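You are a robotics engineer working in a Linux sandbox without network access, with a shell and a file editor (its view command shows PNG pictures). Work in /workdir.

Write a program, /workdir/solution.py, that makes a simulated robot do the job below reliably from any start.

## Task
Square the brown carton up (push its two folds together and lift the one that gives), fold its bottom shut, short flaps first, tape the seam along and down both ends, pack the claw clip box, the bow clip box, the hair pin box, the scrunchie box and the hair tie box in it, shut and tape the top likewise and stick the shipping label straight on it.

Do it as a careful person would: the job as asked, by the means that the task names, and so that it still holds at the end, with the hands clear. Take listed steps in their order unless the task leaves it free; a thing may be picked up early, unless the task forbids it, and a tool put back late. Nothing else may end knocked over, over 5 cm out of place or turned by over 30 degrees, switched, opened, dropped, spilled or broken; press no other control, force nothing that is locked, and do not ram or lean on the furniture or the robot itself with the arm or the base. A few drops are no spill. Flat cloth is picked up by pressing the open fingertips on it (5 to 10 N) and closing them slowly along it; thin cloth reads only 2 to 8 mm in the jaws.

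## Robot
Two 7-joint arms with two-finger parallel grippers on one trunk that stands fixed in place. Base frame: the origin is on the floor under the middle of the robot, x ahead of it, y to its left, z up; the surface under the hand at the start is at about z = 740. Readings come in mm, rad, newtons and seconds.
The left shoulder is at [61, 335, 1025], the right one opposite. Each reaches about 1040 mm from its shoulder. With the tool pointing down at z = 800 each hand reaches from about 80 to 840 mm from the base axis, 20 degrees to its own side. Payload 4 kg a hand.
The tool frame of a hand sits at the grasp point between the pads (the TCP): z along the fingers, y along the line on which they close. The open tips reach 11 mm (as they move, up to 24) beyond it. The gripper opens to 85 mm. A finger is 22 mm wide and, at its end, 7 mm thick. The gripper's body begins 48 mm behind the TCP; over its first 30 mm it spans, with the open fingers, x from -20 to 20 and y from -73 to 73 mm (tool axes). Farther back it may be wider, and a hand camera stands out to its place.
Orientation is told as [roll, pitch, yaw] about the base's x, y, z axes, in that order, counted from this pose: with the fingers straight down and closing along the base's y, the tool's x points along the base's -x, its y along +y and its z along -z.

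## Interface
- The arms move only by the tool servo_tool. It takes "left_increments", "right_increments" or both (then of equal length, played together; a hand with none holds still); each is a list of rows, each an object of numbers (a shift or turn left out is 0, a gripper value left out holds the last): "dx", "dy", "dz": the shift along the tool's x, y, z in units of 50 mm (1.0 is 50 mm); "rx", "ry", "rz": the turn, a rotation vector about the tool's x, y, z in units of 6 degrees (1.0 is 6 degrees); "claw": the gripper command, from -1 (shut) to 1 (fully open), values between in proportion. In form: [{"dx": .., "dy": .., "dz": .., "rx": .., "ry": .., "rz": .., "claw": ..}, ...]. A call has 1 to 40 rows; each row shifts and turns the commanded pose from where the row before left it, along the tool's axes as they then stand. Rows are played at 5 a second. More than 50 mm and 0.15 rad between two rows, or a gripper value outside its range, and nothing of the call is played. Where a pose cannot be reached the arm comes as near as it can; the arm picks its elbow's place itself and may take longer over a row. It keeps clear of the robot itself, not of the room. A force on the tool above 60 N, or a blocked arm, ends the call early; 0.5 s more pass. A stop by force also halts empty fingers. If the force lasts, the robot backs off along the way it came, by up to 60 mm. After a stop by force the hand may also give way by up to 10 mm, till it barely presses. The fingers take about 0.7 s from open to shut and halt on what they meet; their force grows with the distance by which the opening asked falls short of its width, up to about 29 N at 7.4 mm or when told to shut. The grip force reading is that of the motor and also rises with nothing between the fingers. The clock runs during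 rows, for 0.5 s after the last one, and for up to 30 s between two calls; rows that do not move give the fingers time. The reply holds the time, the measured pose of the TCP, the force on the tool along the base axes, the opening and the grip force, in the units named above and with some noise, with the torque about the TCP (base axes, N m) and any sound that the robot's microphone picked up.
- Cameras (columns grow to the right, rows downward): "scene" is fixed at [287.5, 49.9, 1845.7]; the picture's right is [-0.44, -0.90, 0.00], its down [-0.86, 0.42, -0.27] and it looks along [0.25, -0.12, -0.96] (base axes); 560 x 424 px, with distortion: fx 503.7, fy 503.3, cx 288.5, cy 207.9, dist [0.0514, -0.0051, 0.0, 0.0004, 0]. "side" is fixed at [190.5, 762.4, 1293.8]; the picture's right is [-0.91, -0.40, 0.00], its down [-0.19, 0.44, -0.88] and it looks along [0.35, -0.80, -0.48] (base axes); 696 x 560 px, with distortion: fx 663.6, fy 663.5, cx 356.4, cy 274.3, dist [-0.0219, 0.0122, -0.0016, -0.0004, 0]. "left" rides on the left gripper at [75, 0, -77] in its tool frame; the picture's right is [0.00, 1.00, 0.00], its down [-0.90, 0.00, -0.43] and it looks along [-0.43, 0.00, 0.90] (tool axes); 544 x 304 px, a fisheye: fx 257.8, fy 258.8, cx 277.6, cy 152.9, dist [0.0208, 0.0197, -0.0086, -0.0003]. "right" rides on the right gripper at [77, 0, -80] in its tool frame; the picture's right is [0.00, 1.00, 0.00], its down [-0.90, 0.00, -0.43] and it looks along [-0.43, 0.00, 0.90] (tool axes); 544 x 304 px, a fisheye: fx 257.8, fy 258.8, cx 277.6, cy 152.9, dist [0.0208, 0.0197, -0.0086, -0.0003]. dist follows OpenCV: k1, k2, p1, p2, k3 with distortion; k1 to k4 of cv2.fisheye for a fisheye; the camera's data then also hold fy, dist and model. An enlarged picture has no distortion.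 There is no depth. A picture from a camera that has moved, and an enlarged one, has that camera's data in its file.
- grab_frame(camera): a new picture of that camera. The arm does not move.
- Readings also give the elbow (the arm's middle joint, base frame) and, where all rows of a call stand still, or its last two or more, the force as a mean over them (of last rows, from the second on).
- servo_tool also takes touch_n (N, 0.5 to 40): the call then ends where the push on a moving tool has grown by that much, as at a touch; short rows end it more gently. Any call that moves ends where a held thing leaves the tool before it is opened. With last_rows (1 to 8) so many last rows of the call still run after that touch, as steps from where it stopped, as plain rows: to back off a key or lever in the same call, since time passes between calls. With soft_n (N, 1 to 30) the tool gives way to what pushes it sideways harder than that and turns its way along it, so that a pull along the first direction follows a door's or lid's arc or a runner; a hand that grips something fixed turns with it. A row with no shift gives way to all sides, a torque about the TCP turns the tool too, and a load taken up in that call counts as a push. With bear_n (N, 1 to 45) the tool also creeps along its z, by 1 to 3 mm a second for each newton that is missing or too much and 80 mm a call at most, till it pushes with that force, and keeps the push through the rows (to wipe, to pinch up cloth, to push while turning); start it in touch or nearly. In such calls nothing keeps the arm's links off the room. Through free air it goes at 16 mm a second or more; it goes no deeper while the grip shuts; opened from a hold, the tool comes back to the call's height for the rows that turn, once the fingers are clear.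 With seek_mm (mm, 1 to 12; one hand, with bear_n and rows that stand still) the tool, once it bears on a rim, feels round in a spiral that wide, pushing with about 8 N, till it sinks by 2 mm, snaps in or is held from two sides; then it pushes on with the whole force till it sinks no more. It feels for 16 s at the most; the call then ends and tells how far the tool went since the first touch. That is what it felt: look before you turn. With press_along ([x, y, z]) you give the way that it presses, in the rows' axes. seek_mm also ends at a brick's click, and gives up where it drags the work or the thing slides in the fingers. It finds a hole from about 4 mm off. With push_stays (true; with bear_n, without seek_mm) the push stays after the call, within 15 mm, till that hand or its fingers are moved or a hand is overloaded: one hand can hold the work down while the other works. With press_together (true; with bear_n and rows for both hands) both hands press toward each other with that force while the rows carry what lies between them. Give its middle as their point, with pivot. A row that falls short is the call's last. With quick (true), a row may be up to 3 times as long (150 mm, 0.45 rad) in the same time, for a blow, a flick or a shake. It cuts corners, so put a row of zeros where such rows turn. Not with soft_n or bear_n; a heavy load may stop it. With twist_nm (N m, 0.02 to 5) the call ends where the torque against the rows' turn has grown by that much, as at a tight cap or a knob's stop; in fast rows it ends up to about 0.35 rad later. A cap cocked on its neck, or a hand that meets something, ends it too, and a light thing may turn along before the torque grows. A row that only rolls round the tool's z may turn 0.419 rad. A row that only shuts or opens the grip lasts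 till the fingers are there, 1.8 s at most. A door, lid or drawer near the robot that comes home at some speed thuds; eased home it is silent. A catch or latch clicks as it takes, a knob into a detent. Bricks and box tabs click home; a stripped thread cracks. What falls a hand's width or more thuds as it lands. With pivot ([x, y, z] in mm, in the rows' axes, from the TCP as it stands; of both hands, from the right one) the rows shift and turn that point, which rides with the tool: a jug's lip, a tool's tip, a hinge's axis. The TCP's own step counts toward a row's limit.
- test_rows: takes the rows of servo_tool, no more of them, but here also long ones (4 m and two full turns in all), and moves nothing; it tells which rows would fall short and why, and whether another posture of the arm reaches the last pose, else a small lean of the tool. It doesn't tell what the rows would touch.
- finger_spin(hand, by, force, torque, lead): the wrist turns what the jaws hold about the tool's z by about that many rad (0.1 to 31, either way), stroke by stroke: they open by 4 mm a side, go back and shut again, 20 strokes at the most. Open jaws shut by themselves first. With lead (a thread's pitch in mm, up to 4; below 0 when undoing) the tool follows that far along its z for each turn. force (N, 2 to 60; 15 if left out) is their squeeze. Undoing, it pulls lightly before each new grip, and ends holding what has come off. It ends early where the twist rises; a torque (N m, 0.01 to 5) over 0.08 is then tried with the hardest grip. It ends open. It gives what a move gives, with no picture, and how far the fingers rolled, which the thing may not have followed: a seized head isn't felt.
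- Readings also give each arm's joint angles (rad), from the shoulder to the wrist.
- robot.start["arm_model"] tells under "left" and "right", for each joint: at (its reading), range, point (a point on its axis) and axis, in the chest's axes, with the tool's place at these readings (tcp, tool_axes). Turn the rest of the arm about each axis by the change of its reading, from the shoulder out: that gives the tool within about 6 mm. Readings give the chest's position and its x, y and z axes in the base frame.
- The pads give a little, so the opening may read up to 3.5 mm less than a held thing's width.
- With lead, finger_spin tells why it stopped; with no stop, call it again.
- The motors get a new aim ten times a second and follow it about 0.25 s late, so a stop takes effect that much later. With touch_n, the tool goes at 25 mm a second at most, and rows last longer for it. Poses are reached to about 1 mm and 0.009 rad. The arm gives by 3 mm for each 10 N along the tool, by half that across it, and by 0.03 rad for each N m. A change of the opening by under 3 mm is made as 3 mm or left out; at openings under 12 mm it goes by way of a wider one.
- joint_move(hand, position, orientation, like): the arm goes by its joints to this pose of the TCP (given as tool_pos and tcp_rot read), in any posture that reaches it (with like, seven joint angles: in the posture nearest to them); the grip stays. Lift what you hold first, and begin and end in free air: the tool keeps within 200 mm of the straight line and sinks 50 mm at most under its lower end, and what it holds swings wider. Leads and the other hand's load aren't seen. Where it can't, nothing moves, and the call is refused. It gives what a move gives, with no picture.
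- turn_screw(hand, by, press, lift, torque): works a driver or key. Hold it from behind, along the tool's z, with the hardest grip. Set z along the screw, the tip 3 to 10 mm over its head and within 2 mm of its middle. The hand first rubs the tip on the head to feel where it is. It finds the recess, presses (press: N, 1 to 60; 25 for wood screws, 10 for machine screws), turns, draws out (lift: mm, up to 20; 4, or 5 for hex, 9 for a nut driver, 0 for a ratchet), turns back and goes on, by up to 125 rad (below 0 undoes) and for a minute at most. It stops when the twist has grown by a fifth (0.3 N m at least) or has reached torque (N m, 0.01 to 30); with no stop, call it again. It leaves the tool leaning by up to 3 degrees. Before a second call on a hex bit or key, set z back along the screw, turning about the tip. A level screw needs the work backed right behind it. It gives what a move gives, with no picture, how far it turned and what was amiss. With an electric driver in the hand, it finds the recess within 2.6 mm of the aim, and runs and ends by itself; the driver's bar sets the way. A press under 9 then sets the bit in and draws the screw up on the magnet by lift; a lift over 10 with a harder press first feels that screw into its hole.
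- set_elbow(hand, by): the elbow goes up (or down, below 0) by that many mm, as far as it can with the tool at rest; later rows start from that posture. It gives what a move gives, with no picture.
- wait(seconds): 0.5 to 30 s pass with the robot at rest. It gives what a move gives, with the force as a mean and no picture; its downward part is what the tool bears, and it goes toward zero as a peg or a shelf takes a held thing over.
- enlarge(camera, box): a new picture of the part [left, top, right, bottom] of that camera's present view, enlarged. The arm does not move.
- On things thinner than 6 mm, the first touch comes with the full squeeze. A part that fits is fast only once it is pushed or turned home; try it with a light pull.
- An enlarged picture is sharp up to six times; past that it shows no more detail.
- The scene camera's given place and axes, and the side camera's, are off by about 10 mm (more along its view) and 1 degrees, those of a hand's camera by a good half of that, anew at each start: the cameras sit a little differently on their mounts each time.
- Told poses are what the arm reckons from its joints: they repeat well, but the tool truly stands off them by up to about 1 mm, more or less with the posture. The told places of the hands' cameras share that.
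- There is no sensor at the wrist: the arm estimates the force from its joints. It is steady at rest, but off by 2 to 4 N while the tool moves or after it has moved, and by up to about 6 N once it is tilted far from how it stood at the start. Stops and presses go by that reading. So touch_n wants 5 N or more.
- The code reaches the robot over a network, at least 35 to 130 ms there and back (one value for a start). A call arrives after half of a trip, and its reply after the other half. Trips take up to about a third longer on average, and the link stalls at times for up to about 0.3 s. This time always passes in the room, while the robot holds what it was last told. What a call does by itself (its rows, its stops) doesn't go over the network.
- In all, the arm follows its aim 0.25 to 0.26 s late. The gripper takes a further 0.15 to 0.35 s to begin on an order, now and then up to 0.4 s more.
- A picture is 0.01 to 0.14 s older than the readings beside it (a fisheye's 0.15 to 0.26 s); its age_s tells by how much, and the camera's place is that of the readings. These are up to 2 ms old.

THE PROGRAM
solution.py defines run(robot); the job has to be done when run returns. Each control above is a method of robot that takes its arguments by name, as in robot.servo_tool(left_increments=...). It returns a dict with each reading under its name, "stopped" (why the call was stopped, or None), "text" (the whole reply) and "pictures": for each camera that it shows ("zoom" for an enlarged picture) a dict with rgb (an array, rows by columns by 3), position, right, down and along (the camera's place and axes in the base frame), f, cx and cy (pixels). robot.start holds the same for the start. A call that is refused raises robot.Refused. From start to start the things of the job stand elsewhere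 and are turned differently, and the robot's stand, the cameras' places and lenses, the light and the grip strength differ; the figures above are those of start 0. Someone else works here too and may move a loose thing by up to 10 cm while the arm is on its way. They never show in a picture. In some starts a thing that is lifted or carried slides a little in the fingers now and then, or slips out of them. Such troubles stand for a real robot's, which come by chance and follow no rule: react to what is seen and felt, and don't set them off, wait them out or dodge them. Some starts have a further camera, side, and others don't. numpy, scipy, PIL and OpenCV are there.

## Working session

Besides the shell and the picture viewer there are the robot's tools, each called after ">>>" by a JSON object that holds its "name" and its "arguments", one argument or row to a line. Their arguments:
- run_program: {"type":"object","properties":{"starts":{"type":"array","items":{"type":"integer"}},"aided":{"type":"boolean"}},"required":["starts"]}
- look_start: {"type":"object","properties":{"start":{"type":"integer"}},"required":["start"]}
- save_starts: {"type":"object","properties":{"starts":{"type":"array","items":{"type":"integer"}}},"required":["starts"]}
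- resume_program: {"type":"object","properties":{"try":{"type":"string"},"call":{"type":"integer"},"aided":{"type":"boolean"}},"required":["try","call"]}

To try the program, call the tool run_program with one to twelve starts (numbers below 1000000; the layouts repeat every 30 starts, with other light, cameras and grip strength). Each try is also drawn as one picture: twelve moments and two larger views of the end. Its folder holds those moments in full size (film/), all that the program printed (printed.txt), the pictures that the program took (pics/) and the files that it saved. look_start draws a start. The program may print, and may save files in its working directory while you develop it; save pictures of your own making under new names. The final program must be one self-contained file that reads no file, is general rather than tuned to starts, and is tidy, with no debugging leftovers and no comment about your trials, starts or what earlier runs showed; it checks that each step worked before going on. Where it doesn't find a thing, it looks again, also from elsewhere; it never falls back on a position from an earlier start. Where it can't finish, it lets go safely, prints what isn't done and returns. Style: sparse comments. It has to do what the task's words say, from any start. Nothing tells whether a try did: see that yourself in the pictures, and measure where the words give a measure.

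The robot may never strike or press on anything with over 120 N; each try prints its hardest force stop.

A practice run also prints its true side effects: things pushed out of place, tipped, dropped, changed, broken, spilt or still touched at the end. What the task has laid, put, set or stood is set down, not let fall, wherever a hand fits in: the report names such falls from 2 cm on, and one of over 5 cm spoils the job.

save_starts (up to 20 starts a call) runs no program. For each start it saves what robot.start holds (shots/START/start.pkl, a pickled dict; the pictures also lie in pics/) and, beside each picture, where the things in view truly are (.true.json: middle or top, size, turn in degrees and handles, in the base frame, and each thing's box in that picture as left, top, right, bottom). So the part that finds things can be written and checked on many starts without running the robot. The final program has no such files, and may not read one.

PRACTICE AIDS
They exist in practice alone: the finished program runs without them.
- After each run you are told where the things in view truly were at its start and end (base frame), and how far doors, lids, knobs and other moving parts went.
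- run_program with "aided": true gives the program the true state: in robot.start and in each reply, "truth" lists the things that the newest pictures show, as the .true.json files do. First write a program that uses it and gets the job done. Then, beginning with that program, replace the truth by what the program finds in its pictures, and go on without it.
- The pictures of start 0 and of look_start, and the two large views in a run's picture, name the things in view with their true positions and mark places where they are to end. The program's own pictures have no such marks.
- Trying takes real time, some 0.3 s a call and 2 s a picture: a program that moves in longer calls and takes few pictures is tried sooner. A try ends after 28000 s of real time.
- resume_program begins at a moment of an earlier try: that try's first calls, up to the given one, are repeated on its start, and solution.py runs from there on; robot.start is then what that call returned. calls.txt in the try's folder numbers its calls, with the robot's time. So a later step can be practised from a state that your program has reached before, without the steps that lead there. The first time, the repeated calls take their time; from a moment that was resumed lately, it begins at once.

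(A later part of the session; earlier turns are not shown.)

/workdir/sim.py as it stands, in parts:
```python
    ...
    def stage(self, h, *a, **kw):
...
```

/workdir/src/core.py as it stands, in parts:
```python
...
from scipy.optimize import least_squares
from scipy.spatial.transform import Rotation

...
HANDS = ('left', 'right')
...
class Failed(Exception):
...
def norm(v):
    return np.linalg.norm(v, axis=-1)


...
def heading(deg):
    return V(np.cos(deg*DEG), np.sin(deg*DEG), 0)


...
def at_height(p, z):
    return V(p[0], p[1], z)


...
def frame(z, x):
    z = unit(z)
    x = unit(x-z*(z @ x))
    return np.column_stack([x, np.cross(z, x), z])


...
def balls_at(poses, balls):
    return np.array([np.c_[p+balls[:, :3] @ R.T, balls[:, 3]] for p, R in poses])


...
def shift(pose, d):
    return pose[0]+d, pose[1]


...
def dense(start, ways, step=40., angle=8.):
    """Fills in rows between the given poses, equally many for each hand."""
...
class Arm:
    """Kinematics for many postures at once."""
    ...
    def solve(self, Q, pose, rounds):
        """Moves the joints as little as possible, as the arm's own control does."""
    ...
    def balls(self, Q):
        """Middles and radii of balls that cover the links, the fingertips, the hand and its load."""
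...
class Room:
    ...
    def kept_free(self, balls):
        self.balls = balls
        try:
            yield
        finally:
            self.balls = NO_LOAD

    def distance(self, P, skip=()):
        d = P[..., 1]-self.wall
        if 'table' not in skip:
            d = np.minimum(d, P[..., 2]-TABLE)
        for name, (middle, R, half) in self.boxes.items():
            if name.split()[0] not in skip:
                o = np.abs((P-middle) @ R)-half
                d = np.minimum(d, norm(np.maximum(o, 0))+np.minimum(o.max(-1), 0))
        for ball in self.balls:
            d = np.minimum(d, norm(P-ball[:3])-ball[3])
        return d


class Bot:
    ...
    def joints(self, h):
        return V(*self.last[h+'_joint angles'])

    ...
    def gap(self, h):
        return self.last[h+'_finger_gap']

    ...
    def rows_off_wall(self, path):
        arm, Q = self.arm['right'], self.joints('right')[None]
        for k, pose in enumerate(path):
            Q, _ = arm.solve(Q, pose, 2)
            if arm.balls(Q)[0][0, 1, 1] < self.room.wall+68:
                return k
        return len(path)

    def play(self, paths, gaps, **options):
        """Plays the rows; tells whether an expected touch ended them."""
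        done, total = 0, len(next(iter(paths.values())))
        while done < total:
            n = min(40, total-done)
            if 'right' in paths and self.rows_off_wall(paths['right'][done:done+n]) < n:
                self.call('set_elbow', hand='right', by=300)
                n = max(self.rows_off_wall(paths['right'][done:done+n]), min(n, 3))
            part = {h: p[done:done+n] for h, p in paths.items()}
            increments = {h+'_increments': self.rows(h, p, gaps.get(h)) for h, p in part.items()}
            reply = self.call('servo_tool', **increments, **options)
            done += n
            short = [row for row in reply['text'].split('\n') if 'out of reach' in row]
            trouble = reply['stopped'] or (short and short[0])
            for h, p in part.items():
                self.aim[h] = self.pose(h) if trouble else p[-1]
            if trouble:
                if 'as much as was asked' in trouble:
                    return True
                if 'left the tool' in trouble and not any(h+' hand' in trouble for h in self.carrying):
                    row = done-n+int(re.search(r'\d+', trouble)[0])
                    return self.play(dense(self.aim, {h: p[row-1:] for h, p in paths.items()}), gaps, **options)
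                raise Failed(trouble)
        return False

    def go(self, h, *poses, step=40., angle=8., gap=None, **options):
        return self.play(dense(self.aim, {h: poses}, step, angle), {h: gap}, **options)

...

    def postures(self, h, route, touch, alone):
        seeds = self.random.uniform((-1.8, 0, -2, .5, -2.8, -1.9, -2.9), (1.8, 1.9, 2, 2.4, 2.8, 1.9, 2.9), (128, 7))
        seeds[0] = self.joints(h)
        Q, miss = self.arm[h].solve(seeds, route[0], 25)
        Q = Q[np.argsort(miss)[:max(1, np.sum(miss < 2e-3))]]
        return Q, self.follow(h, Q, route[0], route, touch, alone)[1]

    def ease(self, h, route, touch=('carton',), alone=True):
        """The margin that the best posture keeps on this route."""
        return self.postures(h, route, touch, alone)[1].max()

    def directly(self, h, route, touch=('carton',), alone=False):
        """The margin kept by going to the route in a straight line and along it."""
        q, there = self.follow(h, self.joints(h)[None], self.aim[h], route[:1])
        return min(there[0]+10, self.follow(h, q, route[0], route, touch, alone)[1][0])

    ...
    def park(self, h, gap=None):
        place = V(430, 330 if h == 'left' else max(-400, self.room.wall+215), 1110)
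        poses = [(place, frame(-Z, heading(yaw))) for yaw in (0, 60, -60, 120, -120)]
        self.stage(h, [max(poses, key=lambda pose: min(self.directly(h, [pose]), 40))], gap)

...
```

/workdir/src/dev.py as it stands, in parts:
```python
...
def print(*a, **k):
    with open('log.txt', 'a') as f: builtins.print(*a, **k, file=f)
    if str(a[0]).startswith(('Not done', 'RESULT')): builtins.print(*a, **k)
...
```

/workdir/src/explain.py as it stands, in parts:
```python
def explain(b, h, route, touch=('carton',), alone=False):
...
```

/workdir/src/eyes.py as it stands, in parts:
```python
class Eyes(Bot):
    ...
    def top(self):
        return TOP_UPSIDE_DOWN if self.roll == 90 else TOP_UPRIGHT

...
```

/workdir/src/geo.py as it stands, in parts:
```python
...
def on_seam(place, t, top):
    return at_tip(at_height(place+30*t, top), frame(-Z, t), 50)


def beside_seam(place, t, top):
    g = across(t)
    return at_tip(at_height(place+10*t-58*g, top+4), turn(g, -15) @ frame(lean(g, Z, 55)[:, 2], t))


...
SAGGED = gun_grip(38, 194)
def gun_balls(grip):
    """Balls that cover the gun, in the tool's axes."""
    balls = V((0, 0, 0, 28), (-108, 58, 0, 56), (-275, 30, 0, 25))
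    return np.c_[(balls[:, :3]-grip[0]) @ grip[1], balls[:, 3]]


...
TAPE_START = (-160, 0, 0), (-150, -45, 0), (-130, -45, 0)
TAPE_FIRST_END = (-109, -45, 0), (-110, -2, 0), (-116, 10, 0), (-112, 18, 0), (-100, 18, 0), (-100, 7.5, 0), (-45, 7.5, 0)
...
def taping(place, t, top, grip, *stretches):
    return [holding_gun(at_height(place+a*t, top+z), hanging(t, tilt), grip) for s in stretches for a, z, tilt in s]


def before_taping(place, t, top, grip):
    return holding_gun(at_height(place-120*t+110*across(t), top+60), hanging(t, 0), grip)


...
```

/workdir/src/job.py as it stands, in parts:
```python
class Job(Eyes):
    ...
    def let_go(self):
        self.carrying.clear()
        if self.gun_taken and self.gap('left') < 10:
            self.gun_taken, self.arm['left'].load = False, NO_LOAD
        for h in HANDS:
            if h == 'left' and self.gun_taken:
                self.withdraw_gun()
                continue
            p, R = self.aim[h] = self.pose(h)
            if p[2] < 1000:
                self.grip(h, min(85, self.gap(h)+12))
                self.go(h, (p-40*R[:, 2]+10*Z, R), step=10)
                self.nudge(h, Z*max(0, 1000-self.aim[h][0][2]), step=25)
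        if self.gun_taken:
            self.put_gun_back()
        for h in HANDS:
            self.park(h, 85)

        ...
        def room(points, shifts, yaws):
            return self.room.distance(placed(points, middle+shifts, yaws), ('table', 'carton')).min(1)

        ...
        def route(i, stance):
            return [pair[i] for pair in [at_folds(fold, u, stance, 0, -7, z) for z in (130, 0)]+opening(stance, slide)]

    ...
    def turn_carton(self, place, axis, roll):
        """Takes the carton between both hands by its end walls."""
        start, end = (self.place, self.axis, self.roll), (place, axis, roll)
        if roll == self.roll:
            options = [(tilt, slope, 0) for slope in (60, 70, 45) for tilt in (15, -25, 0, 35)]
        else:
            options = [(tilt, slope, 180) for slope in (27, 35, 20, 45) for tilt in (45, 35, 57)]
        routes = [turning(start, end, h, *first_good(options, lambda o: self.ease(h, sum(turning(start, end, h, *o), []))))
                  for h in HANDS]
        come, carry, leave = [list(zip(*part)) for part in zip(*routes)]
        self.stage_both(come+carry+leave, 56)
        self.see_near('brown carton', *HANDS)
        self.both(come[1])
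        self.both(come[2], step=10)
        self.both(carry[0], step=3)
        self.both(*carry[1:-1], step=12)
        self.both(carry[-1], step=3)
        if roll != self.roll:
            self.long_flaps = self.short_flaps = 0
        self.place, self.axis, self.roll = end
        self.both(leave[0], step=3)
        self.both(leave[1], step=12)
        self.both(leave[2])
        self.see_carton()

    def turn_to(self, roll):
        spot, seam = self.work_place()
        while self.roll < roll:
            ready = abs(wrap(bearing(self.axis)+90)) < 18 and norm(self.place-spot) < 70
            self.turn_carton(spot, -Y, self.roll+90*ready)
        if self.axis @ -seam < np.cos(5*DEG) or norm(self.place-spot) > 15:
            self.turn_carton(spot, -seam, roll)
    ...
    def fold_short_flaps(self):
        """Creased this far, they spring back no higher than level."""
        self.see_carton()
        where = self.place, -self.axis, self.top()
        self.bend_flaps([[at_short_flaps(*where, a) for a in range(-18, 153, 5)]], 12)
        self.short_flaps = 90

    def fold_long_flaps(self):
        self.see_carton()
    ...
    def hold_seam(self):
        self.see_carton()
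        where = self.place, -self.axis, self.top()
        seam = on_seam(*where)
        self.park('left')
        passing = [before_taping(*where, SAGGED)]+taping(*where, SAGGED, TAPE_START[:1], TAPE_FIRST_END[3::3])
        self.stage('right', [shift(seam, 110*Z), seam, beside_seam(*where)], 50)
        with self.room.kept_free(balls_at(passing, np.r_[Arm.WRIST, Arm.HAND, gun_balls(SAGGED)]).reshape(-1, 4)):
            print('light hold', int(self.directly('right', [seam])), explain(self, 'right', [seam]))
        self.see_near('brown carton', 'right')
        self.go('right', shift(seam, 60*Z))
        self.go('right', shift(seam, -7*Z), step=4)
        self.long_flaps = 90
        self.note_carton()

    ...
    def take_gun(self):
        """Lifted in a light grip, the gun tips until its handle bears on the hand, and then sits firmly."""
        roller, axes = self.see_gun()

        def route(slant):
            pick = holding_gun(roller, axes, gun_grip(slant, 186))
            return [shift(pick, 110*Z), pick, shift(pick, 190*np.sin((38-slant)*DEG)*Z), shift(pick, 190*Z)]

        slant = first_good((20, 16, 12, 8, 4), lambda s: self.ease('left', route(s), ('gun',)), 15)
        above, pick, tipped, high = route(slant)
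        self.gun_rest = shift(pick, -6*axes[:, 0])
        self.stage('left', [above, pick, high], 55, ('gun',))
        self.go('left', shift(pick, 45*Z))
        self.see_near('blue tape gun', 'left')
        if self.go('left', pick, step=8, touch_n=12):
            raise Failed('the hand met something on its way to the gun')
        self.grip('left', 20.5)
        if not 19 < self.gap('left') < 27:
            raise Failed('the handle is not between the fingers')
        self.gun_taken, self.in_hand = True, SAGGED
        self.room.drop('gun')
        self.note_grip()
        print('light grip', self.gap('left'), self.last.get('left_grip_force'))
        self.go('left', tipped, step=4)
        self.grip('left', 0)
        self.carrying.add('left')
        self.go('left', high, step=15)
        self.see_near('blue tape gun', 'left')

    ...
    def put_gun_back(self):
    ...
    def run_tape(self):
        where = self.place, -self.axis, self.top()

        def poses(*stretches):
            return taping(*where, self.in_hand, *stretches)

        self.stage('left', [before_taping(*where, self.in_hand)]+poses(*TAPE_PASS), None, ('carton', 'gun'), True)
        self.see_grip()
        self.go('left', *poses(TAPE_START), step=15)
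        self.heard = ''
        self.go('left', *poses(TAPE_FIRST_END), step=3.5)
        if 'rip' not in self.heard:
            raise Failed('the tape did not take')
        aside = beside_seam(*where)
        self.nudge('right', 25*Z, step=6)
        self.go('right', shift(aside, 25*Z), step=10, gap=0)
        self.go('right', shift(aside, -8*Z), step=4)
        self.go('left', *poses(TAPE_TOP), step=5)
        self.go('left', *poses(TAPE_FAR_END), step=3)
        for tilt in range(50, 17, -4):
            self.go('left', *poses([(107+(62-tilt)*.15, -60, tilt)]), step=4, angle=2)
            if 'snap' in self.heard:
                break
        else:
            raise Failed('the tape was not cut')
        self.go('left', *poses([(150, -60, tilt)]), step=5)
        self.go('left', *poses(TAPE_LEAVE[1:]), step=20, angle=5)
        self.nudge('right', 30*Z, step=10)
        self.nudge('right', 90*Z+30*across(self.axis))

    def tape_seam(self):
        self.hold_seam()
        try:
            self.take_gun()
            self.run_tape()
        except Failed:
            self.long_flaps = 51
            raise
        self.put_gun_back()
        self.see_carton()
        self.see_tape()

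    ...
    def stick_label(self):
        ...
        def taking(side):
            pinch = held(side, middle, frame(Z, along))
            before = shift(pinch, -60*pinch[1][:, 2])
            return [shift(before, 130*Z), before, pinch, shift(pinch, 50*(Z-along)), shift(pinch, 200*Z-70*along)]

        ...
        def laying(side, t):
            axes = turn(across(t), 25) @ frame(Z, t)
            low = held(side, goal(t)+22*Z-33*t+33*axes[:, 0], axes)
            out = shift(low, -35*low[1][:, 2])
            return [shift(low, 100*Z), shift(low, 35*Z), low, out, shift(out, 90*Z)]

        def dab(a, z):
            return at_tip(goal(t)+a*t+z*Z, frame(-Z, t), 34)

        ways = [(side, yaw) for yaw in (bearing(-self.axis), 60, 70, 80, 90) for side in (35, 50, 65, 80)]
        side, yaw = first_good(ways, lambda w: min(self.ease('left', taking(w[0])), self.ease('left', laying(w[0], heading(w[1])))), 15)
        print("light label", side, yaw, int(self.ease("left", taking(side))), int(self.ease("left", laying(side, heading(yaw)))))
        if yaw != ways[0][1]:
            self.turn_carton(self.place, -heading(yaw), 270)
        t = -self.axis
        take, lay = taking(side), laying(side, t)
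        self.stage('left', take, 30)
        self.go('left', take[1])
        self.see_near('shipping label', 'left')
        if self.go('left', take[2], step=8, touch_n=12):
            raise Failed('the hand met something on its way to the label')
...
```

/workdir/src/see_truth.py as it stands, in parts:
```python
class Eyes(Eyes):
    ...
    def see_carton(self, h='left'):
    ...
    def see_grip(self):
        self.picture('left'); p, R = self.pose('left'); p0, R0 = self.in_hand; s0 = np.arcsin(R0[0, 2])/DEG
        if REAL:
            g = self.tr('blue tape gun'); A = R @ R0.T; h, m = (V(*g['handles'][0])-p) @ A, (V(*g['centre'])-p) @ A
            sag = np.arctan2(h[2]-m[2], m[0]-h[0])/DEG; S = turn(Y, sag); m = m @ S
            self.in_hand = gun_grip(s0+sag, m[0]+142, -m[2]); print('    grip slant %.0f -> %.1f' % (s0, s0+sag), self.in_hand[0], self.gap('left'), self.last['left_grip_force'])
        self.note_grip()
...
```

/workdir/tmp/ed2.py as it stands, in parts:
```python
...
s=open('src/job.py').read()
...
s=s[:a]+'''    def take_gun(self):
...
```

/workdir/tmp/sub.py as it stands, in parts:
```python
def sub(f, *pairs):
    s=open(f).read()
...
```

```bash
cd /workdir && cat src/eyes.py src/see_truth.py src/calib0.py src/dev.py src/dev2.py sim.py
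```

```text
class Eyes(Bot):
    """Knows where the things are."""

    def __init__(self, robot):
        super().__init__(robot)
        self.mount = {h: np.zeros(6) for h in HANDS}
        self.place, self.axis, self.roll = None, -Y, 0
        self.opened = self.flaps_in = self.shut = self.gun_taken = False

    def top(self):
        return TOP_UPSIDE_DOWN if self.roll == 90 else TOP_UPRIGHT

    def picture(self, h):
        self.wait(.5)
        return self.call('grab_frame', camera=h)['pictures'][h]

    def look(self, h, target, along, distance, ups):
        """Brings the hand's camera to see the target clear of the fingers."""
        poses = [viewpoint(target, along, distance, up) for up in ups]
        other = HANDS[h == 'left']
        if norm((self.aim[other][0]-target)[:2]) < 330 and not self.holding_down:
            self.park(other)
        self.stage(h, self.choose(h, [[pose] for pose in poses], ()), 85, ())
        return self.picture(h)

    holding_down = False

    def note_carton(self):
        size = (220, 160, self.top()-TABLE+FLAP*np.cos(self.long_flaps*DEG)) if self.roll % 180 else (220, 240, 160)
        self.room.put('carton', self.place, bearing(self.axis), size)

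    long_flaps = short_flaps = 0

    def note_gun(self, roller, axes):
        yaw = bearing(axes[:, 0])
        self.room.put('gun handle', roller+axes @ V(-225, 30, 0), yaw, (150, 26, 46))
        self.room.put('gun roll', roller+axes @ V(-108, 58, 0), yaw, (104, 104, 58))
        self.room.put('gun roller', roller+axes @ V(-25, 10, 0), yaw, (78, 48, 58))

    def note_leaflet(self, middle, yaw):
        R = turn(Z, yaw) @ turn(X, -33)
        self.room.boxes['leaflet'] = at_height(middle, TABLE+133)+R[:, 1]*60, R, V(212, 62, 160)

    def note_grip(self):
        self.arm['left'].load = gun_balls(self.in_hand)

    def survey_views(self, h):
        s = 1 if h == 'left' else -1
        target = V(500, 130 if h == 'left' else -210, TABLE)
        views = ((0, 0, 0), (20, 180, 45), (15, -90, 90), (25, 90, -20), (0, 0, -80), (22, 0, -125))
        return [self.look(h, target, heading(s*side)*np.sin(tilt*DEG)-Z*np.cos(tilt*DEG), 420, [heading(s*up)])
                for tilt, side, up in views]

class Eyes(Eyes):
    def tr(self, name):
        return TRUTH[name]
    def survey(self):
        B, r = self.arm['right'].balls(self.joints('right')[None])
        self.room.wall = min(-500, (B[0, :, 1]-r).min()-25)
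        self.room.put('things', V(560, 0, 0), 0, (700, 1300, 110)); self.room.put('leaflet', V(880, 0, 0), 0, (300, 900, 265))
        self.park('right', 85); self.survey_views('left'); self.park('left'); self.survey_views('right')
        del self.room.boxes['things']
        L = LAYOUT or layout(); self.room.edge, self.room.wall = L[0], L[1]
        l = TRUTH.get('carton leaflet') or dict(centre=(L[0]+500, L[1]+650, 873), yaw=-90); self.note_leaflet(V(*l['centre']), l['yaw'])
        t = TRUTH.get('white order tray') or dict(centre=np.mean([TRUTH[n]['centre'] for n in BOXES], 0), yaw=TRUTH['claw clip box']['yaw']); self.room.put('tray', V(*t['centre']), t['yaw'], (215, 205, 38))
        l = self.tr('shipping label'); self.label = V(*l['centre']); a = heading(l['yaw']+90); self.room.put('feeder', self.label+a*60, bearing(a), (110, 100, 106))
        self.gun = self.gun_truth(); self.note_gun(*self.gun)
        c = self.tr('brown carton'); self.axis = heading(c['yaw']); self.place = at_height(c['centre'], TABLE)+73.5*self.axis
    def gun_truth(self):
        g = self.tr('blue tape gun'); G = turn(Z, g['yaw']); return at_height(g['handles'][0], GUN_AXIS)+G @ V(237.5, -30, 0), G
    def see_flat(self):
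        v = across(self.axis); self.look('left', self.place-40*v, -Z, 400, [v, -v])
        if REAL: c = self.tr('brown carton'); self.axis = heading(c['yaw']); self.place = at_height(c['centre'], TABLE)+73.5*self.axis; print('    flat', self.place, c['yaw'])
        return self.place, self.axis
    looked = False; seen = 0
    def see_lying(self):
        v = across(self.axis); self.room.put('carton', self.place+50*self.axis, bearing(self.axis), (330, 240, 160))
        self.look('left', self.place+50*Z, v*.5-Z*.87, 380, [-v, self.axis, -self.axis, v])
        self.seen += 1
        if not REAL: return 38 if self.seen == 1 else 87
        c = self.tr('brown carton'); self.place, self.axis = at_height(c['centre'], TABLE), heading(c['yaw'])
        angle = self.tr('brown carton left wall')['now']
        if angle > 84: self.place = self.place+self.axis*SHORT/2*np.cos(angle*DEG); self.note_carton()
        return angle
    def see_carton(self, h='left'):
        self.note_carton(); v = across(self.axis)
        self.look(h, at_height(self.place, self.top()), -Z, 300 if self.roll == 90 else 330, [v, -self.axis, self.axis, -v])
        if REAL:
            c = self.tr('brown carton'); i = self.tr('brown carton inside'); old = self.place, self.axis
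            if self.roll in (90, 270): self.place = at_height(i['top'], TABLE)
            self.axis = heading(bearing(self.axis)+wrap(c['yaw']-bearing(self.axis), 180))
            print('    carton off', self.place-old[0], '%.1f' % wrap(bearing(self.axis)-bearing(old[1])))
        self.note_carton()
    def see_gun(self):
        roller, G = self.gun; self.holding_down = True
        self.look('left', roller+G @ V(-150, 30, 0), -Z, 300, [X, -Y, Y]); self.holding_down = False
        self.gun = self.gun_truth(); self.note_gun(*self.gun); return self.gun
    def see_grip(self):
        self.picture('left'); p, R = self.pose('left'); p0, R0 = self.in_hand; s0 = np.arcsin(R0[0, 2])/DEG
        if REAL:
            g = self.tr('blue tape gun'); A = R @ R0.T; h, m = (V(*g['handles'][0])-p) @ A, (V(*g['centre'])-p) @ A
            sag = np.arctan2(h[2]-m[2], m[0]-h[0])/DEG; S = turn(Y, sag); m = m @ S
            self.in_hand = gun_grip(s0+sag, m[0]+142, -m[2]); print('    grip slant %.0f -> %.1f' % (s0, s0+sag), self.in_hand[0], self.gap('left'), self.last['left_grip_force'])
        self.note_grip()
    def see_tape(self):
        t = -self.axis
        for h, n in (('right', -t), ('left', t)):
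            self.look(h, at_height(self.place+108*n, self.top()-20), -n*.64-Z*.77, 220, [n, across(n), -across(n)])
    def see_box(self, name):
        t = self.tr(name); self.look('right', V(*t['centre']), -Z, 250, [X, Y, -Y, -X]); t = self.tr(name)
        return V(*t['centre']), heading(t['yaw'])
    def see_near(self, name, *hands):
        for h in hands:
            old = TRUTH[name]; self.picture(h); new = TRUTH[name]
            if REAL and self.gap(h) != 0 and norm(V(*old['centre'])-new['centre']) > 12 and abs(old['centre'][2]-new['centre'][2]) < 5: print('MOVED', name, old['centre'], new['centre'], old['yaw'], new['yaw'])
    def see_label(self):
        self.look('left', self.label, -Z, 240, [X, -Y, Y]); l = self.tr('shipping label'); a = heading(l['yaw']+90)
        self.label = V(*l['centre']); self.room.put('feeder', self.label+a*60, bearing(a), (110, 100, 106))
        return self.label, a
from scipy.optimize import least_squares
def shifted(c, e):
    A = np.array([c['right'], c['down'], c['along']]).T
    B = A @ Rot.from_rotvec(e[3:]*D).as_matrix()
    return dict(c, position=c['position']+A @ e[:3], right=B[:, 0], down=B[:, 1], along=B[:, 2])
def table_view(c, z, box, s):
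    xs = np.arange(box[0], box[1], 1/s); ys = np.arange(box[2], box[3], 1/s)
    P = np.stack(np.broadcast_arrays(xs[:, None], ys[None], z), -1)
    uv = project(c, P).astype(np.float32); H, W = c['rgb'].shape[:2]
    d = P-c['position']; n = np.linalg.norm(d, axis=-1)
    ok = (uv[..., 0] > 3) & (uv[..., 0] < W-4) & (uv[..., 1] > 3) & (uv[..., 1] < H-4) & (d @ c['along'] > .45*n) & (-d[..., 2] > .5*n)
    return cv2.remap(c['rgb'], uv[..., 0], uv[..., 1], cv2.INTER_CUBIC), ok, uv
def finger_mask(c):
    H, W = c['rgb'].shape[:2]; m = np.zeros((H, W), np.uint8)
    for s in (1, -1):
        cv2.fillPoly(m, [np.int32([(c['cx']+s*x, y) for x, y in ((70, 180), (125, 180), (165, 230), (235, 230), (260, H), (0, H), (0, 275), (100, 275), (75, 230))])], 1)
    return m > 0
def calibrate(views, z=760., s=1.):
    box = (200, 950, -720, 620); sift = cv2.SIFT_create(1500, contrastThreshold=0.012); F = []
    for c in views:
        im, ok, uv = table_view(c, z, box, s)
        ok &= cv2.remap(np.uint8(~finger_mask(c)), uv[..., 0], uv[..., 1], cv2.INTER_NEAREST) > 0
        g = cv2.cvtColor(im, cv2.COLOR_RGB2GRAY); g = np.uint8(np.clip(g*(140/np.median(g[ok])), 0, 255))
        kp, de = sift.detectAndCompute(g, cv2.erode(np.uint8(ok), np.ones((9, 9))))
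        xy = np.array([k.pt for k in kp])-0.25
        P = np.c_[box[0]+xy[:, 1]/s, box[2]+xy[:, 0]/s, np.full(len(xy), z)]
        d = rays(c, project(c, P)); F.append((d @ np.array([c['right'], c['down'], c['along']]).T, de, P))
    I, J, A, B = [], [], [], []
    for i in range(len(views)):
        for j in range(i):
            for m, n in cv2.BFMatcher().knnMatch(F[i][1], F[j][1], k=2):
                if m.distance < .75*n.distance and np.linalg.norm(F[i][2][m.queryIdx]-F[j][2][m.trainIdx]) < 150:
                    I.append(i); J.append(j); A.append(F[i][0][m.queryIdx]); B.append(F[j][0][m.trainIdx])
    I, J, A, B = map(np.array, (I, J, A, B))
    def miss(e):
        C = [shifted(c, e) for c in views]; O = np.array([c['position'] for c in C]); M = np.array([[c['right'], c['down'], c['along']] for c in C])
        a = np.einsum('ni,nij->nj', A, M[I]); b = np.einsum('ni,nij->nj', B, M[J]); n = np.cross(a, b)
        return np.einsum('ni,ni->n', O[I]-O[J], n)/np.linalg.norm(n, axis=1)
    e = np.zeros(6); prior = V(6, 6, 6, .7, .7, .7)
    for gate in (25, 6, 2.5):
        keep = np.abs(miss(e)) < gate
        e = least_squares(lambda x: np.r_[miss(x)[keep], 2*x/prior], e, loss='soft_l1', f_scale=gate/4).x
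    return e, int(keep.sum()), float(np.std(miss(e)[keep])), np.bincount(np.r_[I[keep], J[keep]])

import pickle, time
np.set_printoptions(precision=1, suppress=True, linewidth=200)
TRUTH = {}; SEEN = []
import builtins
def print(*a, **k):
    with open('log.txt', 'a') as f: builtins.print(*a, **k, file=f)
    if str(a[0]).startswith(('Not done', 'RESULT')): builtins.print(*a, **k)
_call = Bot.call
def _dev_call(self, name, **a):
    r = _call(self, name, **a)
    for t in r.get('truth', []): TRUTH[t['name']] = t
    SEEN[:] = [t['name'] for t in r.get('truth', [])]
    if name == "set_elbow": print("    set_elbow")
    if r.get('stopped') and ('left the tool' not in r['stopped'] or 'thud' in r['text']): print('    STOP', r['stopped'][:80], 't=%.0f' % r['t'], r['left_wrist_force'], r['right_wrist_force'])
    return r
Bot.call = _dev_call
_stage = Bot.stage
def _dev_stage(self, h, poses, *a, **k):
    m = _stage(self, h, poses, *a, **k)
    if m < 10: print("    stage", h, "margin %.0f" % m)
    return m
Bot.stage = _dev_stage
def save(name, p):
    cv2.imwrite(name+'.png', p['rgb'][:, :, ::-1]); pickle.dump(p, open(name+'.pkl', 'wb'))
def snap(b, cam, name):
    p = b.call('grab_frame', camera=cam)['pictures'][cam]; save(name, p); return p
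def zoom_at(b, cam, P, rad, name):
    c = b.call('grab_frame', camera=cam)['pictures'][cam]; uv = project(c, P); r = rad/norm(P-c['position'])*c['f']; H, W = c['rgb'].shape[:2]
    box = [max(0, uv[0]-r), max(0, uv[1]-r*H/W), min(W, uv[0]+r), min(H, uv[1]+r*H/W)]
    try: save(name, b.call('enlarge', camera=cam, box=[int(v) for v in box])['pictures']['zoom'])
    except b.robot.Refused: save(name, c)
def state(b, tag='', look=True):
    if look: b.call('grab_frame', camera='scene')
    s = tag+' t=%.0f' % b.last['t']
    for h in HANDS: s += ' %s%s' % (h[0], str(np.round(b.force(h)).astype(int).tolist()).replace(' ', ''))
    s += ' '+' '.join(''.join(w[0] for w in n.split()[2:])+'=%.0f' % t['now'] for n, t in sorted(TRUTH.items()) if 'now' in t and n in SEEN and abs(t['now']) > .9)
    if 'brown carton' in SEEN:
        c = TRUTH['brown carton']; s += ' | c%s y%.0f t%.0f' % (str([int(v) for v in c['centre']]).replace(' ', ''), c['yaw'], c['tilt'])
    print(s)

import sys, copy, traceback
DATA = []; STATES = {}; RESUME = None; LAST = 99; FIRST = 0; SHOT = [0]
_picture = Job.picture
def _dev_picture(self, h):
    p = _picture(self, h)
    tag = [f.name for f in traceback.extract_stack() if f.name.startswith(('see_', 'survey'))]
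    DATA.append(dict(tag=tag[0] if tag else '', hand=h, pic=p, pose=self.pose(h), gap=self.gap(h), t=self.last['t'], truth=copy.deepcopy(TRUTH), seen=list(SEEN),
                     me={k: copy.deepcopy(v) for k, v in self.__dict__.items() if k not in ('robot', 'last', 'arm', 'room', 'random', 'views', 'steps', 'attempt')}))
    return p
Job.picture = _dev_picture
def shot(b, name):
    SHOT[0] += 1
    try: zoom_at(b, 'side' if 'side' in CAMS else 'scene', at_height(b.place, 830), 260, 'z%02d_%s' % (SHOT[0], name))
    except Exception as e: print('no shot', e)
def _watch(name):
    f = getattr(Job, name)
    def g(self, *a, **k):
        try: return f(self, *a, **k)
        finally:
            if WATCH: shot(self, name)
            state(self, name, bool(WATCH))
    g.__name__ = name; setattr(Job, name, g)
WATCH = 1
for _n in 'push_folds set_creases turn_carton spread_long_flaps fold_short_flaps fold_long_flaps hold_seam take_gun run_tape put_gun_back pack stick_label'.split(): _watch(_n)
def run(robot):
    global CAMS
    if RESUME:
        d = pickle.loads(RESUME); b = Job.__new__(Job); b.carrying = set(); b.__dict__.update(d['job']); b.robot = robot; TRUTH.update(d['truth']); CAMS = d['cams']
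        b.arm = {h: Arm.__new__(Arm) for h in HANDS}; b.room = Room(); b.room.__dict__.update(d['room'])
        for h in HANDS: b.arm[h].__dict__.update(d['arm'][h])
        b.wait(.5)
        for h in HANDS:
            if norm(b.lag(h)) > 3 and norm(b.force(h)) < 5: print('RESYNC', h, b.lag(h)); b.aim[h] = b.pose(h)
    else:
        b = Job(robot); CAMS = list(robot.start['pictures'])
        for t in robot.start.get('truth', []): TRUTH[t['name']] = t
    steps = b.steps(); count = [FIRST]; attempt = b.attempt
    def dev_attempt(step, *a, **k):
        if step in [s[1] for s in steps] and sys._getframe(1).f_code.co_name == 'work':
            STATES[count[0]] = (b.last['t'], pickle.dumps(dict(job={k: v for k, v in b.__dict__.items() if k not in ('robot', 'arm', 'room', 'steps', 'attempt')}, truth=TRUTH, cams=CAMS, room=b.room.__dict__, arm={h: b.arm[h].__dict__ for h in HANDS})))
            print('#%d' % count[0], steps[count[0]][0], 't=%.0f' % b.last['t']); count[0] += 1
        return attempt(step, *a, **k)
    b.attempt = dev_attempt; b.steps = lambda: steps[FIRST:LAST]
    t0 = time.time()
    try: b.work(); print('RESULT %.0f s real' % (time.time()-t0))
    finally:
        pickle.dump(DATA, open('data.pkl', 'wb')); pickle.dump(STATES, open('states.pkl', 'wb'))
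"""Kinematic dry run of the job on the 30 layouts: python3 sim.py [layouts]"""
import sys, os; os.environ['OMP_NUM_THREADS'] = '1'
from off import *
import numpy as np, io, contextlib, traceback
A = pickle.load(open('/workdir/tmp/layouts.pkl', 'rb'))
def go(k):
    open('/tmp/job%d.py' % k, 'w').write(open('src/job.py').read().replace('span() < flat-4', 'True'))
    G = load('src/core.py', 'src/cam.py', 'src/geo.py', 'src/eyes.py', 'src/see_truth.py', '/tmp/job%d.py' % k, 'src/explain.py'); globals().update(G)
    G.update(TRUTH=A[k], LAYOUT=A[k]['edges'], REAL=False, SAG=int(os.environ.get('SAG', 0)))
    log = []; where = ['']
    class Sim(Fake):
        def __init__(s):
            super().__init__(k); s.arm = {h: Arm(s.start, h) for h in HANDS}; s.q = {h: V(*s.start[h+'_joint angles']) for h in HANDS}
            b = Bot(s); s.cmd = dict(b.aim); s.gaps = dict(left=85, right=85); s.n = 0; s.jumps = 0
        def reply(s, text=''):
            s.n += 1; r = dict(text=text+'\nheard: rip snap', stopped=None, pictures=dict(left=0, right=0))
            for h in HANDS:
                p, R = s.cmd[h]; r.update({h+'_tool_pos': p, h+'_tcp_rot': Rotation.from_matrix(R @ DOWN.T).as_euler('xyz'), h+'_joint angles': s.q[h], h+'_finger_gap': s.gaps[h], h+'_wrist_force': Z*0})
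            return r
        def servo_tool(s, **a):
            for h in HANDS:
                for row in a.get(h+'_increments', ()):
                    p, R = s.cmd[h]; d = V(row['dx'], row['dy'], row['dz'])*50; w = V(row['rx'], row['ry'], row['rz'])*6*DEG
                    assert norm(d) < 50 and norm(w) < .15
                    s.cmd[h] = p+R @ d, R @ Rotation.from_rotvec(w).as_matrix(); Q, miss = s.arm[h].solve(s.q[h][None], s.cmd[h], 3); s.q[h] = Q[0]
                    if 'claw' in row: s.gaps[h] = (row['claw']+1)*42.5+3 if row['claw'] > -1 else 22
                    if miss[0] > .006:
                        if not any(l[0] == 'MISS' and l[1] == where[0].split('/')[-1] for l in log): log.append(('MISS', where[0].split('/')[-1], h[0]))
                        continue
                    B, r = s.arm[h].balls(Q); m = min((J.room.distance(B[0, :5])-r[:5]).min(), (J.room.distance(B[0, 5:7], ('carton',))-r[5:7]).min())
                    if m < -3 and not any(l[0] == 'HIT' and l[1] == where[0].split('/')[-1] for l in log): log.append(('HIT', where[0].split('/')[-1], h[0], int(m)))
            return s.reply()
        def joint_move(s, hand, position, orientation, like):
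            s.q[hand] = V(*like); s.cmd[hand] = V(*position), Rotation.from_euler('xyz', orientation).as_matrix() @ DOWN; s.jumps += 1; return s.reply()
        def set_elbow(s, hand, by):
            arm = s.arm[hand]; q = s.q[hand][None]
            for _ in range(25):
                c = [arm.solve(q+d*V(0, 0, .05, 0, 0, 0, 0), s.cmd[hand], 3) for d in (1, -1)]
                c = [x[0] for x in c if x[1][0] < 1e-3]+[q]; q = max(c, key=lambda Q: arm.balls(Q)[0][0, 1, 2])
            s.q[hand] = q[0]; return s.reply()
        def wait(s, seconds): return s.reply()
        def grab_frame(s, camera): return s.reply()
    st = Bot.stage
    def stage(self, h, *a, **kw):
        where[0] = '/'.join(f.name for f in traceback.extract_stack()[:-1] if f.name not in ('attempt', 'work', 'go', '<module>', 'worker', 'mapstar', 'stage', 'stage_both', '<listcomp>') and f.filename == '<string>')+str(self.roll)
        why = lambda: explain(self, h, a[0], a[2] if len(a) > 2 else ('carton',), kw.get('alone', len(a) > 3 and a[3]))
        w = where[0]
        try: m = st(self, h, *a, **kw)
        except Failed:
            if sum(f.name == 'stage' for f in traceback.extract_stack()) > 1: raise
            log.append(('/'.join(w.split('/')[-2:]), h[0], 'X', why())); Q, m = self.postures(h, a[0], ('carton',), True)
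            self.jump(h, a[0][0], Q[m.argmax()]); return 0
        if m < int(os.environ.get('LIM', 8)): log.append((w.split('/')[-1], h[0], int(m), why()))
        return m
    Bot.stage = stage
    def attempt(self, step, *args, times=1): return step(*args)
    Job.attempt = attempt
    s = Sim(); J = Job(s); end = 'ok'
    try: [step[1](*step[2:]) for step in J.steps()]
    except Failed as e: end = 'FAIL %s' % e
    return '%2d %s calls %d jumps %d spot %s %s' % (k, end, s.n, s.jumps, str(J.work_place()[0][:2])+' %.0f' % bearing(J.work_place()[1]), ' '.join(':'.join(map(str, l)) for l in log))
if __name__ == '__main__':
    from multiprocessing import Pool
    with Pool(2) as p:
        for r in p.imap(go, list(map(int, sys.argv[1:])) or range(30)): print(r, flush=True)
```

```bash
cd /workdir && cat tmp/sub.py off.py src/explain.py tmp/logs.py tmp/show.py && ls runs | tail -12 && cat runs/059_start58/log.txt | tail -40
```

```text
def sub(f, *pairs):
    s=open(f).read()
    for a,b in pairs:
        assert a in s, (f, a)
        s=s.replace(a,b)
    open(f,'w').write(s)
import pickle, json, sys, types
def load(*files):
    g = {}
    exec(''.join(open(f).read() for f in files), g); return g
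class Fake:
    class Refused(Exception): pass
    def __init__(s, k): s.start = pickle.load(open(f'/workdir/shots/{k}/start.pkl', 'rb'))
def truth(k):
    import glob
    T = {}
    for f in sorted(glob.glob(f'/workdir/shots/{k}/pics/*.true.json')):
        for t in json.load(open(f))['things']: T[t['name']] = t
    return T

def explain(b, h, route, touch=('carton',), alone=False):
    Q, m = b.postures(h, route, touch, alone); q = Q[m.argmax()][None]; arm = b.arm[h]; worst = (1e9,)
    P = dense({h: route[0]}, {h: route}, 50, 10)[h]
    for k, pose in enumerate(P):
        q, miss = arm.solve(q, pose, 3); j = np.minimum(q-arm.low, arm.high-q)[0]*250; B, r = arm.balls(q); B = B[0]
        c = [(j.min(), 'j%d' % (j.argmin()+1)), (100-miss[0]*2e4, 'miss')]
        for n in list(b.room.boxes)+['table', 'wall']:
            rm = Room(); rm.boxes = {n: b.room.boxes[n]} if n in b.room.boxes else {}; rm.wall = b.room.wall if n == 'wall' else -1e4
            d = rm.distance(B, () if n == 'table' else ('table',))-r; d[7] = 1e3; d[8:] += 15
            if n == 'table' or n.split()[0] in touch: d[8:] = 1e3
            if n.split()[0] in touch: d[5:] = 1e3
            c.append((d.min(), '%s/ball%d' % (n, d.argmin())))
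        if len(b.room.balls): c.append((min((norm(B[:7]-x[:3])-x[3]-r[:7]).min() for x in b.room.balls), 'space/ball%d' % np.min([norm(B[:7]-x[:3])-x[3]-r[:7] for x in b.room.balls], 0).argmin()))
        c.append((b.clearance(h, q, touch, alone)[0]+.1, 'self'))
        w = min(c)
        if w[0] < worst[0]-.1 and worst[0] > -15: worst = (w[0], w[1], '%d/%d' % (k, len(P)))
    return '[%.0f %s @%s]' % worst
import sys, glob, re
for d in sorted(glob.glob('/workdir/runs/%s*' % sys.argv[1])):
    print('==', d[-11:]); out = []; step = ''
    for l in open(d+'/log.txt'):
        l = l.rstrip()
        if l.startswith('#'): step = l.split()[0]+'@'+l.split('t=')[1]+' '; continue
        if re.match(r'\w+ t=\d+ l\[', l) or l.startswith(('RESULT', '  carton ', 'Not done')) or 'set_elbow' in l: continue
        m = re.match(r'\s+carton off \[(.*)\] (.*)', l)
        if m and max(abs(float(x)) for x in m[1].split()) < 7 and abs(float(m[2])) < 3: continue
        l = re.sub(r'\s+', ' ', l.replace('stopped in ', '').replace('; the commanded pose is now the measured one', '')).strip()[:150]
        out.append(step+l); step = ''
    print(' | '.join(out[:int(sys.argv[2]) if len(sys.argv) > 2 else 16]))
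import pickle, sys, cv2, numpy as np, glob
def tile(ims, cols, w=None, names=None):
    w = w or ims[0].shape[1]; h = int(w*ims[0].shape[0]/ims[0].shape[1]); out = np.zeros((h*-(-len(ims)//cols), w*cols, 3), np.uint8)
    for i, im in enumerate(ims):
        if im.ndim == 2: im = np.dstack([im]*3)
        t = cv2.resize(np.ascontiguousarray(im[:, :, ::-1]), (w, h), interpolation=cv2.INTER_AREA)
        cv2.putText(t, str(names[i] if names else i), (3, 12), 0, .42, (0, 255, 255)); out[i//cols*h:(i//cols+1)*h, i % cols*w:(i % cols+1)*w] = t
    cv2.imwrite('/workdir/tmp/m.png', out)
def data(run): return pickle.load(open(glob.glob('/workdir/runs/%s*/data.pkl' % run)[0], 'rb'))
if __name__ == '__main__':
    D = data(sys.argv[1]); idx = eval(sys.argv[2]) if len(sys.argv) > 2 else range(len(D)); idx = [i for i in idx if i < len(D)]
    tile([D[i]['pic']['rgb'] for i in idx], int(sys.argv[3]) if len(sys.argv) > 3 else 6, int(sys.argv[4]) if len(sys.argv) > 4 else 320, ['%d %s %s' % (i, D[i]['tag'], D[i]['hand'][0]) for i in idx])
056_start64
056_start67
057_start67
058_start67
059_start31
059_start32
059_start33
059_start38
059_start41
059_start45
059_start51
059_start58
light grip 22.0 4.7
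take_gun t=578 l[-3,-4,-5] r[0,0,8] bbf=89 bw=91 fbf=89 lbf=97 lw=89 rbf=90 rw=89 | c[432,41,861] y-133 t90
run_tape t=578 l[-3,-4,-5] r[0,0,8] bbf=89 bw=91 fbf=89 lbf=97 lw=89 rbf=90 rw=89 | c[432,41,861] y-133 t90
tape_seam: the left arm has no clear way
put_gun_back t=598 l[-2,-3,-2] r[-2,0,0] bbf=52 bw=91 fbf=52 lbf=96 lw=89 rbf=88 rw=89 | c[432,40,861] y-133 t90
    carton off [ 0. -1.  0.] 0.0
hold_seam t=628 l[-2,-2,1] r[0,0,8] bbf=90 bw=91 fbf=90 lbf=96 lw=89 rbf=90 rw=89 | c[432,40,861] y-133 t90
light grip 22.0 4.4
take_gun t=651 l[-2,-4,-3] r[0,0,8] bbf=90 bw=91 fbf=90 lbf=96 lw=89 rbf=90 rw=89 | c[432,40,861] y-133 t90
    grip slant 38 -> 37.8 [-191.9   30.     4.8] 22.0 28.3
run_tape t=724 l[-2,-3,-2] r[1,2,0] bbf=90 bw=91 fbf=90 lbf=96 lw=89 rbf=90 rw=89 | c[431,39,861] y-132 t90
put_gun_back t=743 l[-2,-4,-1] r[0,2,0] bbf=90 bw=91 fbf=90 lbf=96 lw=89 rbf=90 rw=89 | c[431,39,861] y-132 t90
    carton off [0. 0. 0.] 1.0
#6 stand it upright t=770
    carton off [-1.  2.  0.] 1.0
turn_carton t=802 l[-1,-4,0] r[0,1,-2] bbf=90 bw=91 fbf=90 ftf=2 lbf=96 lw=89 rbf=90 rw=89 | c[413,0,861] y-89 t90
    carton off [0. 0. 0.] 1.0
turn_carton t=851 l[-2,-5,1] r[1,0,-1] bbf=90 fbf=90 ftf=1 lbf=95 lw=89 rbf=90 rw=89 | c[491,1,895] y-89 t180
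    carton off [0. 1. 0.] 0.0
turn_carton t=900 l[0,-2,1] r[0,1,1] bw=91 ftf=1 lbf=94 ltf=2 lw=89 rtf=1 rw=89 | c[567,1,787] y-90 t90
    carton off [2. 2. 0.] -1.0
turn_carton t=948 l[-1,-4,1] r[0,-1,0] bbf=90 bw=91 ftf=1 ltf=2 lw=89 rtf=1 rw=89 | c[548,-51,787] y-133 t90
#7 spread the top flaps t=948
    carton off [0. 0. 0.] 0.0
spread_long_flaps t=974 l[-2,-1,-1] r[0,1,0] bbf=90 btf=-26 bw=91 ftf=-32 ltf=2 lw=89 rtf=1 rw=89 | c[529,-32,787] y-133 t90
#8 pack the claw clip box t=974
    carton off [-19.  18.   0.] 0.0
    STOP stopped in row 17 (right hand): the arm was blocked (upper arm on something outs t=988 [0.1, -3.2, -1.0] [0.2, 1.2, 0.6]
pack t=988 l[0,-3,-1] r[0,1,1] btf=-26 fbf=90 ftf=-32 rbf=90 rtf=1 rw=89 | c[529,-32,787] y-133 t90
pack: stopped in row 17 (right hand): the arm was blocked (upper arm on something outside); the commanded pose is now the measured one
    carton off [0. 0. 0.] 0.0
    STOP stopped in row 17 (right hand): the arm was blocked (upper arm on something outs t=1010 [-1.2, -2.0, 1.3] [0.6, 0.1, 0.2]
pack t=1010 l[-1,-2,1] r[1,0,0] btf=-26 fbf=90 ftf=-32 rbf=90 rtf=1 rw=89 | c[529,-32,787] y-133 t90
pack: stopped in row 17 (right hand): the arm was blocked (upper arm on something outside); the commanded pose is now the measured one
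    carton off [0. 0. 0.] 0.0
    STOP stopped in row 15 (right hand): the arm was blocked (upper arm on something outs t=1030 [-1.1, -2.8, 0.5] [0.6, -0.2, -0.3]
pack t=1030 l[-1,-3,0] r[1,0,0] btf=-26 bw=91 fbf=90 ftf=-32 rbf=90 rtf=1 rw=89 | c[529,-32,787] y-133 t90
pack: stopped in row 15 (right hand): the arm was blocked (upper arm on something outside); the commanded pose is now the measured one
Not done: pack the claw clip box, pack the bow clip box, pack the hair pin box, pack the scrunchie box, pack the hair tie box, fold the short top flaps, fold the long top flaps, tape the top, stick the label on, clear the hands
RESULT 1307 s real
```

```bash
cd /workdir && cat > tmp/ed6.py <<'EOF'
from sub import sub
sub('src/geo.py', ("at_height(place+30*t, top), frame(-Z, t), 50", "at_height(place+60*t, top), frame(-Z, t), 50"))
sub('src/job.py',
("""        self.stage('right', [shift(seam, 110*Z), seam, beside_seam(*where)], 50)
        with self.room.kept_free(balls_at(passing, np.r_[Arm.WRIST, Arm.HAND, gun_balls(SAGGED)]).reshape(-1, 4)):
            print('light hold', int(self.directly('right', [seam])), explain(self, 'right', [seam]))
""", """        with self.room.kept_free(balls_at(passing, np.r_[Arm.WRIST, Arm.HAND, gun_balls(SAGGED)]).reshape(-1, 4)):
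            self.stage('right', [shift(seam, 110*Z), seam], 50)
"""),
("        print('light grip', self.gap('left'), self.last.get('left_grip_force'))\n", ""),
("""        print("light label", side, yaw, int(self.ease("left", taking(side))), int(self.ease("left", laying(side, heading(yaw)))))\n""", ""),
)
sub('sim.py', ("""                    if m < -3 and""", """                    o = HANDS[h == 'left']; B2, r2 = s.arm[o].balls(s.q[o][None]); dd = norm(B[0][:, None]-B2[0])-r[:, None]-r2; dd[7:, 7:] += 25
                    if dd.min() < -5:
                        old = [l for l in log if l[0] == 'ARMS' and l[1] == where[0].split('/')[-1]]
                        if not old or old[0][2] > dd.min():
                            for l in old: log.remove(l)
                            log.append(('ARMS', where[0].split('/')[-1], int(dd.min()), h[0], *np.unravel_index(dd.argmin(), dd.shape)))
                    if m < -3 and"""))
EOF
PYTHONPATH=tmp python3 tmp/ed6.py && time python3 sim.py 0 1 3 28 2 8 15 21
```

```text
 0 ok calls 585 jumps 23 spot [490. -70.] 48 push_folds0:l:6:[6 gun roll/ball10 @3/45] ARMS:park270:-6:l:7:6
 1 ok calls 622 jumps 33 spot [ 470. -110.] 60 hold_seam90:r:0:[15 space/ball0 @3/4] ARMS:park270:-13:l:7:6
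 3 ok calls 604 jumps 25 spot [ 480. -110.] 56 push_folds0:l:4:[4 gun roll/ball9 @3/45] MISS:run_tape270:r ARMS:stick_label270:-9:l:7:7
28 ok calls 622 jumps 27 spot [490.   0.] 52 push_folds0:l:5:[6 gun roll/ball9 @3/45] hold_seam90:r:1:[9 space/ball3 @3/4] tape_seam/run_tape90:l:X:[69 pole/ball4 @0/36] ARMS:park270:-13:l:7:6
 2 ok calls 621 jumps 25 spot [470. -90.] 60 ARMS:park270:-14:l:7:6
 8 ok calls 610 jumps 35 spot [490.   0.] 40 push_folds0:l:4:[4 gun roller/ball10 @3/45] hold_seam90:r:3:[7 space/ball2 @3/4] tape_seam/run_tape90:l:X:[100 miss @0/36] MISS:run_tape270:l
15 ok calls 606 jumps 28 spot [ 480. -120.] 56 
21 ok calls 620 jumps 37 spot [490. -40.] 56 ARMS:park270:-16:l:7:6
real	2m38.672s
user	5m1.504s
sys	0m1.806s
```

```bash
cd /workdir && cat > tmp/ed7.py <<'EOF'
from sub import sub
sub('src/core.py',
("""        for ball in self.balls:
            d = np.minimum(d, norm(P-ball[:3])-ball[3])
        return d
""", """        if len(self.balls):
            d = np.minimum(d, (cdist(P.reshape(-1, 3), self.balls[:, :3])-self.balls[:, 3]).min(1).reshape(d.shape))
        return d
"""),
("from scipy.spatial.transform", "from scipy.spatial.distance import cdist\nfrom scipy.spatial.transform"),
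("""    def postures(self, h, route""", """    def sweep(self, h, route):
        \"\"\"The balls that the arm passes through on this route.\"\"\"
        arm, Q, passed = self.arm[h], self.joints(h)[None], []
        for pose in dense(self.aim, {h: route}, 50, 10)[h]:
            Q = arm.solve(Q, pose, 3)[0]
            middles, radii = arm.balls(Q)
            passed.append(np.c_[middles[0], radii])
        return np.concatenate(passed)

    def postures(self, h, route"""),
("< self.room.wall+68", "< self.room.wall+80"),
("""                raise Failed(trouble)
        return False
""", """                if 'upper arm on something' in trouble and 'right hand' in trouble:
                    self.room.wall += 15
                raise Failed(trouble)
        return False
"""))
sub('src/job.py',
("""        self.see_carton()
        where = self.place, -self.axis, self.top()
        seam = on_seam(*where)
        self.park('left')
        passing = [before_taping(*where, SAGGED)]+taping(*where, SAGGED, TAPE_START[:1], TAPE_FIRST_END[3::3])
        with self.room.kept_free(balls_at(passing, np.r_[Arm.WRIST, Arm.HAND, gun_balls(SAGGED)]).reshape(-1, 4)):
            self.stage('right', [shift(seam, 110*Z), seam], 50)
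""", """        where = self.place, -self.axis, self.top()
        seam = on_seam(*where)
        with self.room.kept_free(self.sweep('left', taping(*where, self.in_hand, TAPE_START[::2], TAPE_FIRST_END[3::3]))):
            self.stage('right', [shift(seam, 80*Z), seam, beside_seam(*where)], 50)
"""),
("""        self.see_grip()
        self.go('left', *poses(TAPE_START), step=15)
""", """        self.see_grip()
        self.hold_seam()
        self.go('left', *poses(TAPE_START), step=15)
"""),
("""        self.hold_seam()
        try:
""", """        self.see_carton()
        self.park('right')
        try:
"""),
("""        self.put_gun_back()
        self.see_carton()
""", """        self.park('right')
        self.put_gun_back()
        self.see_carton()
"""))
EOF
PYTHONPATH=tmp python3 tmp/ed7.py && time python3 sim.py 1 3 28 8
```

```text
 1 ok calls 621 jumps 30 spot [ 470. -110.] 60 hold_seam90:r:1:[8 space/ball0 @2/7]
 3 ok calls 599 jumps 22 spot [ 480. -110.] 56 push_folds0:l:4:[4 gun roll/ball9 @3/45] ARMS:stick_label270:-9:l:7:7
28 ok calls 627 jumps 30 spot [490.   0.] 52 push_folds0:l:5:[6 gun roll/ball9 @3/45] hold_seam90:r:1:[7 space/ball2 @2/7] ARMS:park270:-13:l:7:6
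 8 ok calls 597 jumps 28 spot [490.   0.] 40 push_folds0:l:4:[4 gun roller/ball10 @3/45] hold_seam90:r:6:[6 space/ball3 @2/7]
real	1m11.892s
user	2m20.587s
sys	0m1.009s
```

```bash
cd /workdir && sed -i "s/\*np.unravel_index(dd.argmin(), dd.shape)))/*np.unravel_index(dd.argmin(), dd.shape), [f.lineno for f in traceback.extract_stack() if f.name == 'stick_label'], s.cmd['left'][0].astype(int), s.cmd['right'][0].astype(int)))/" sim.py && python3 sim.py 3 && cat src/core.py src/cam.py src/geo.py src/eyes.py src/see_truth.py | wc -l
```

```text
 3 ok calls 599 jumps 22 spot [ 480. -110.] 56 push_folds0:l:4:[4 gun roll/ball9 @3/45] ARMS:stick_label270:-9:l:7:7:[1196]:[397 -98 858]:[459 -69 854]
753
```

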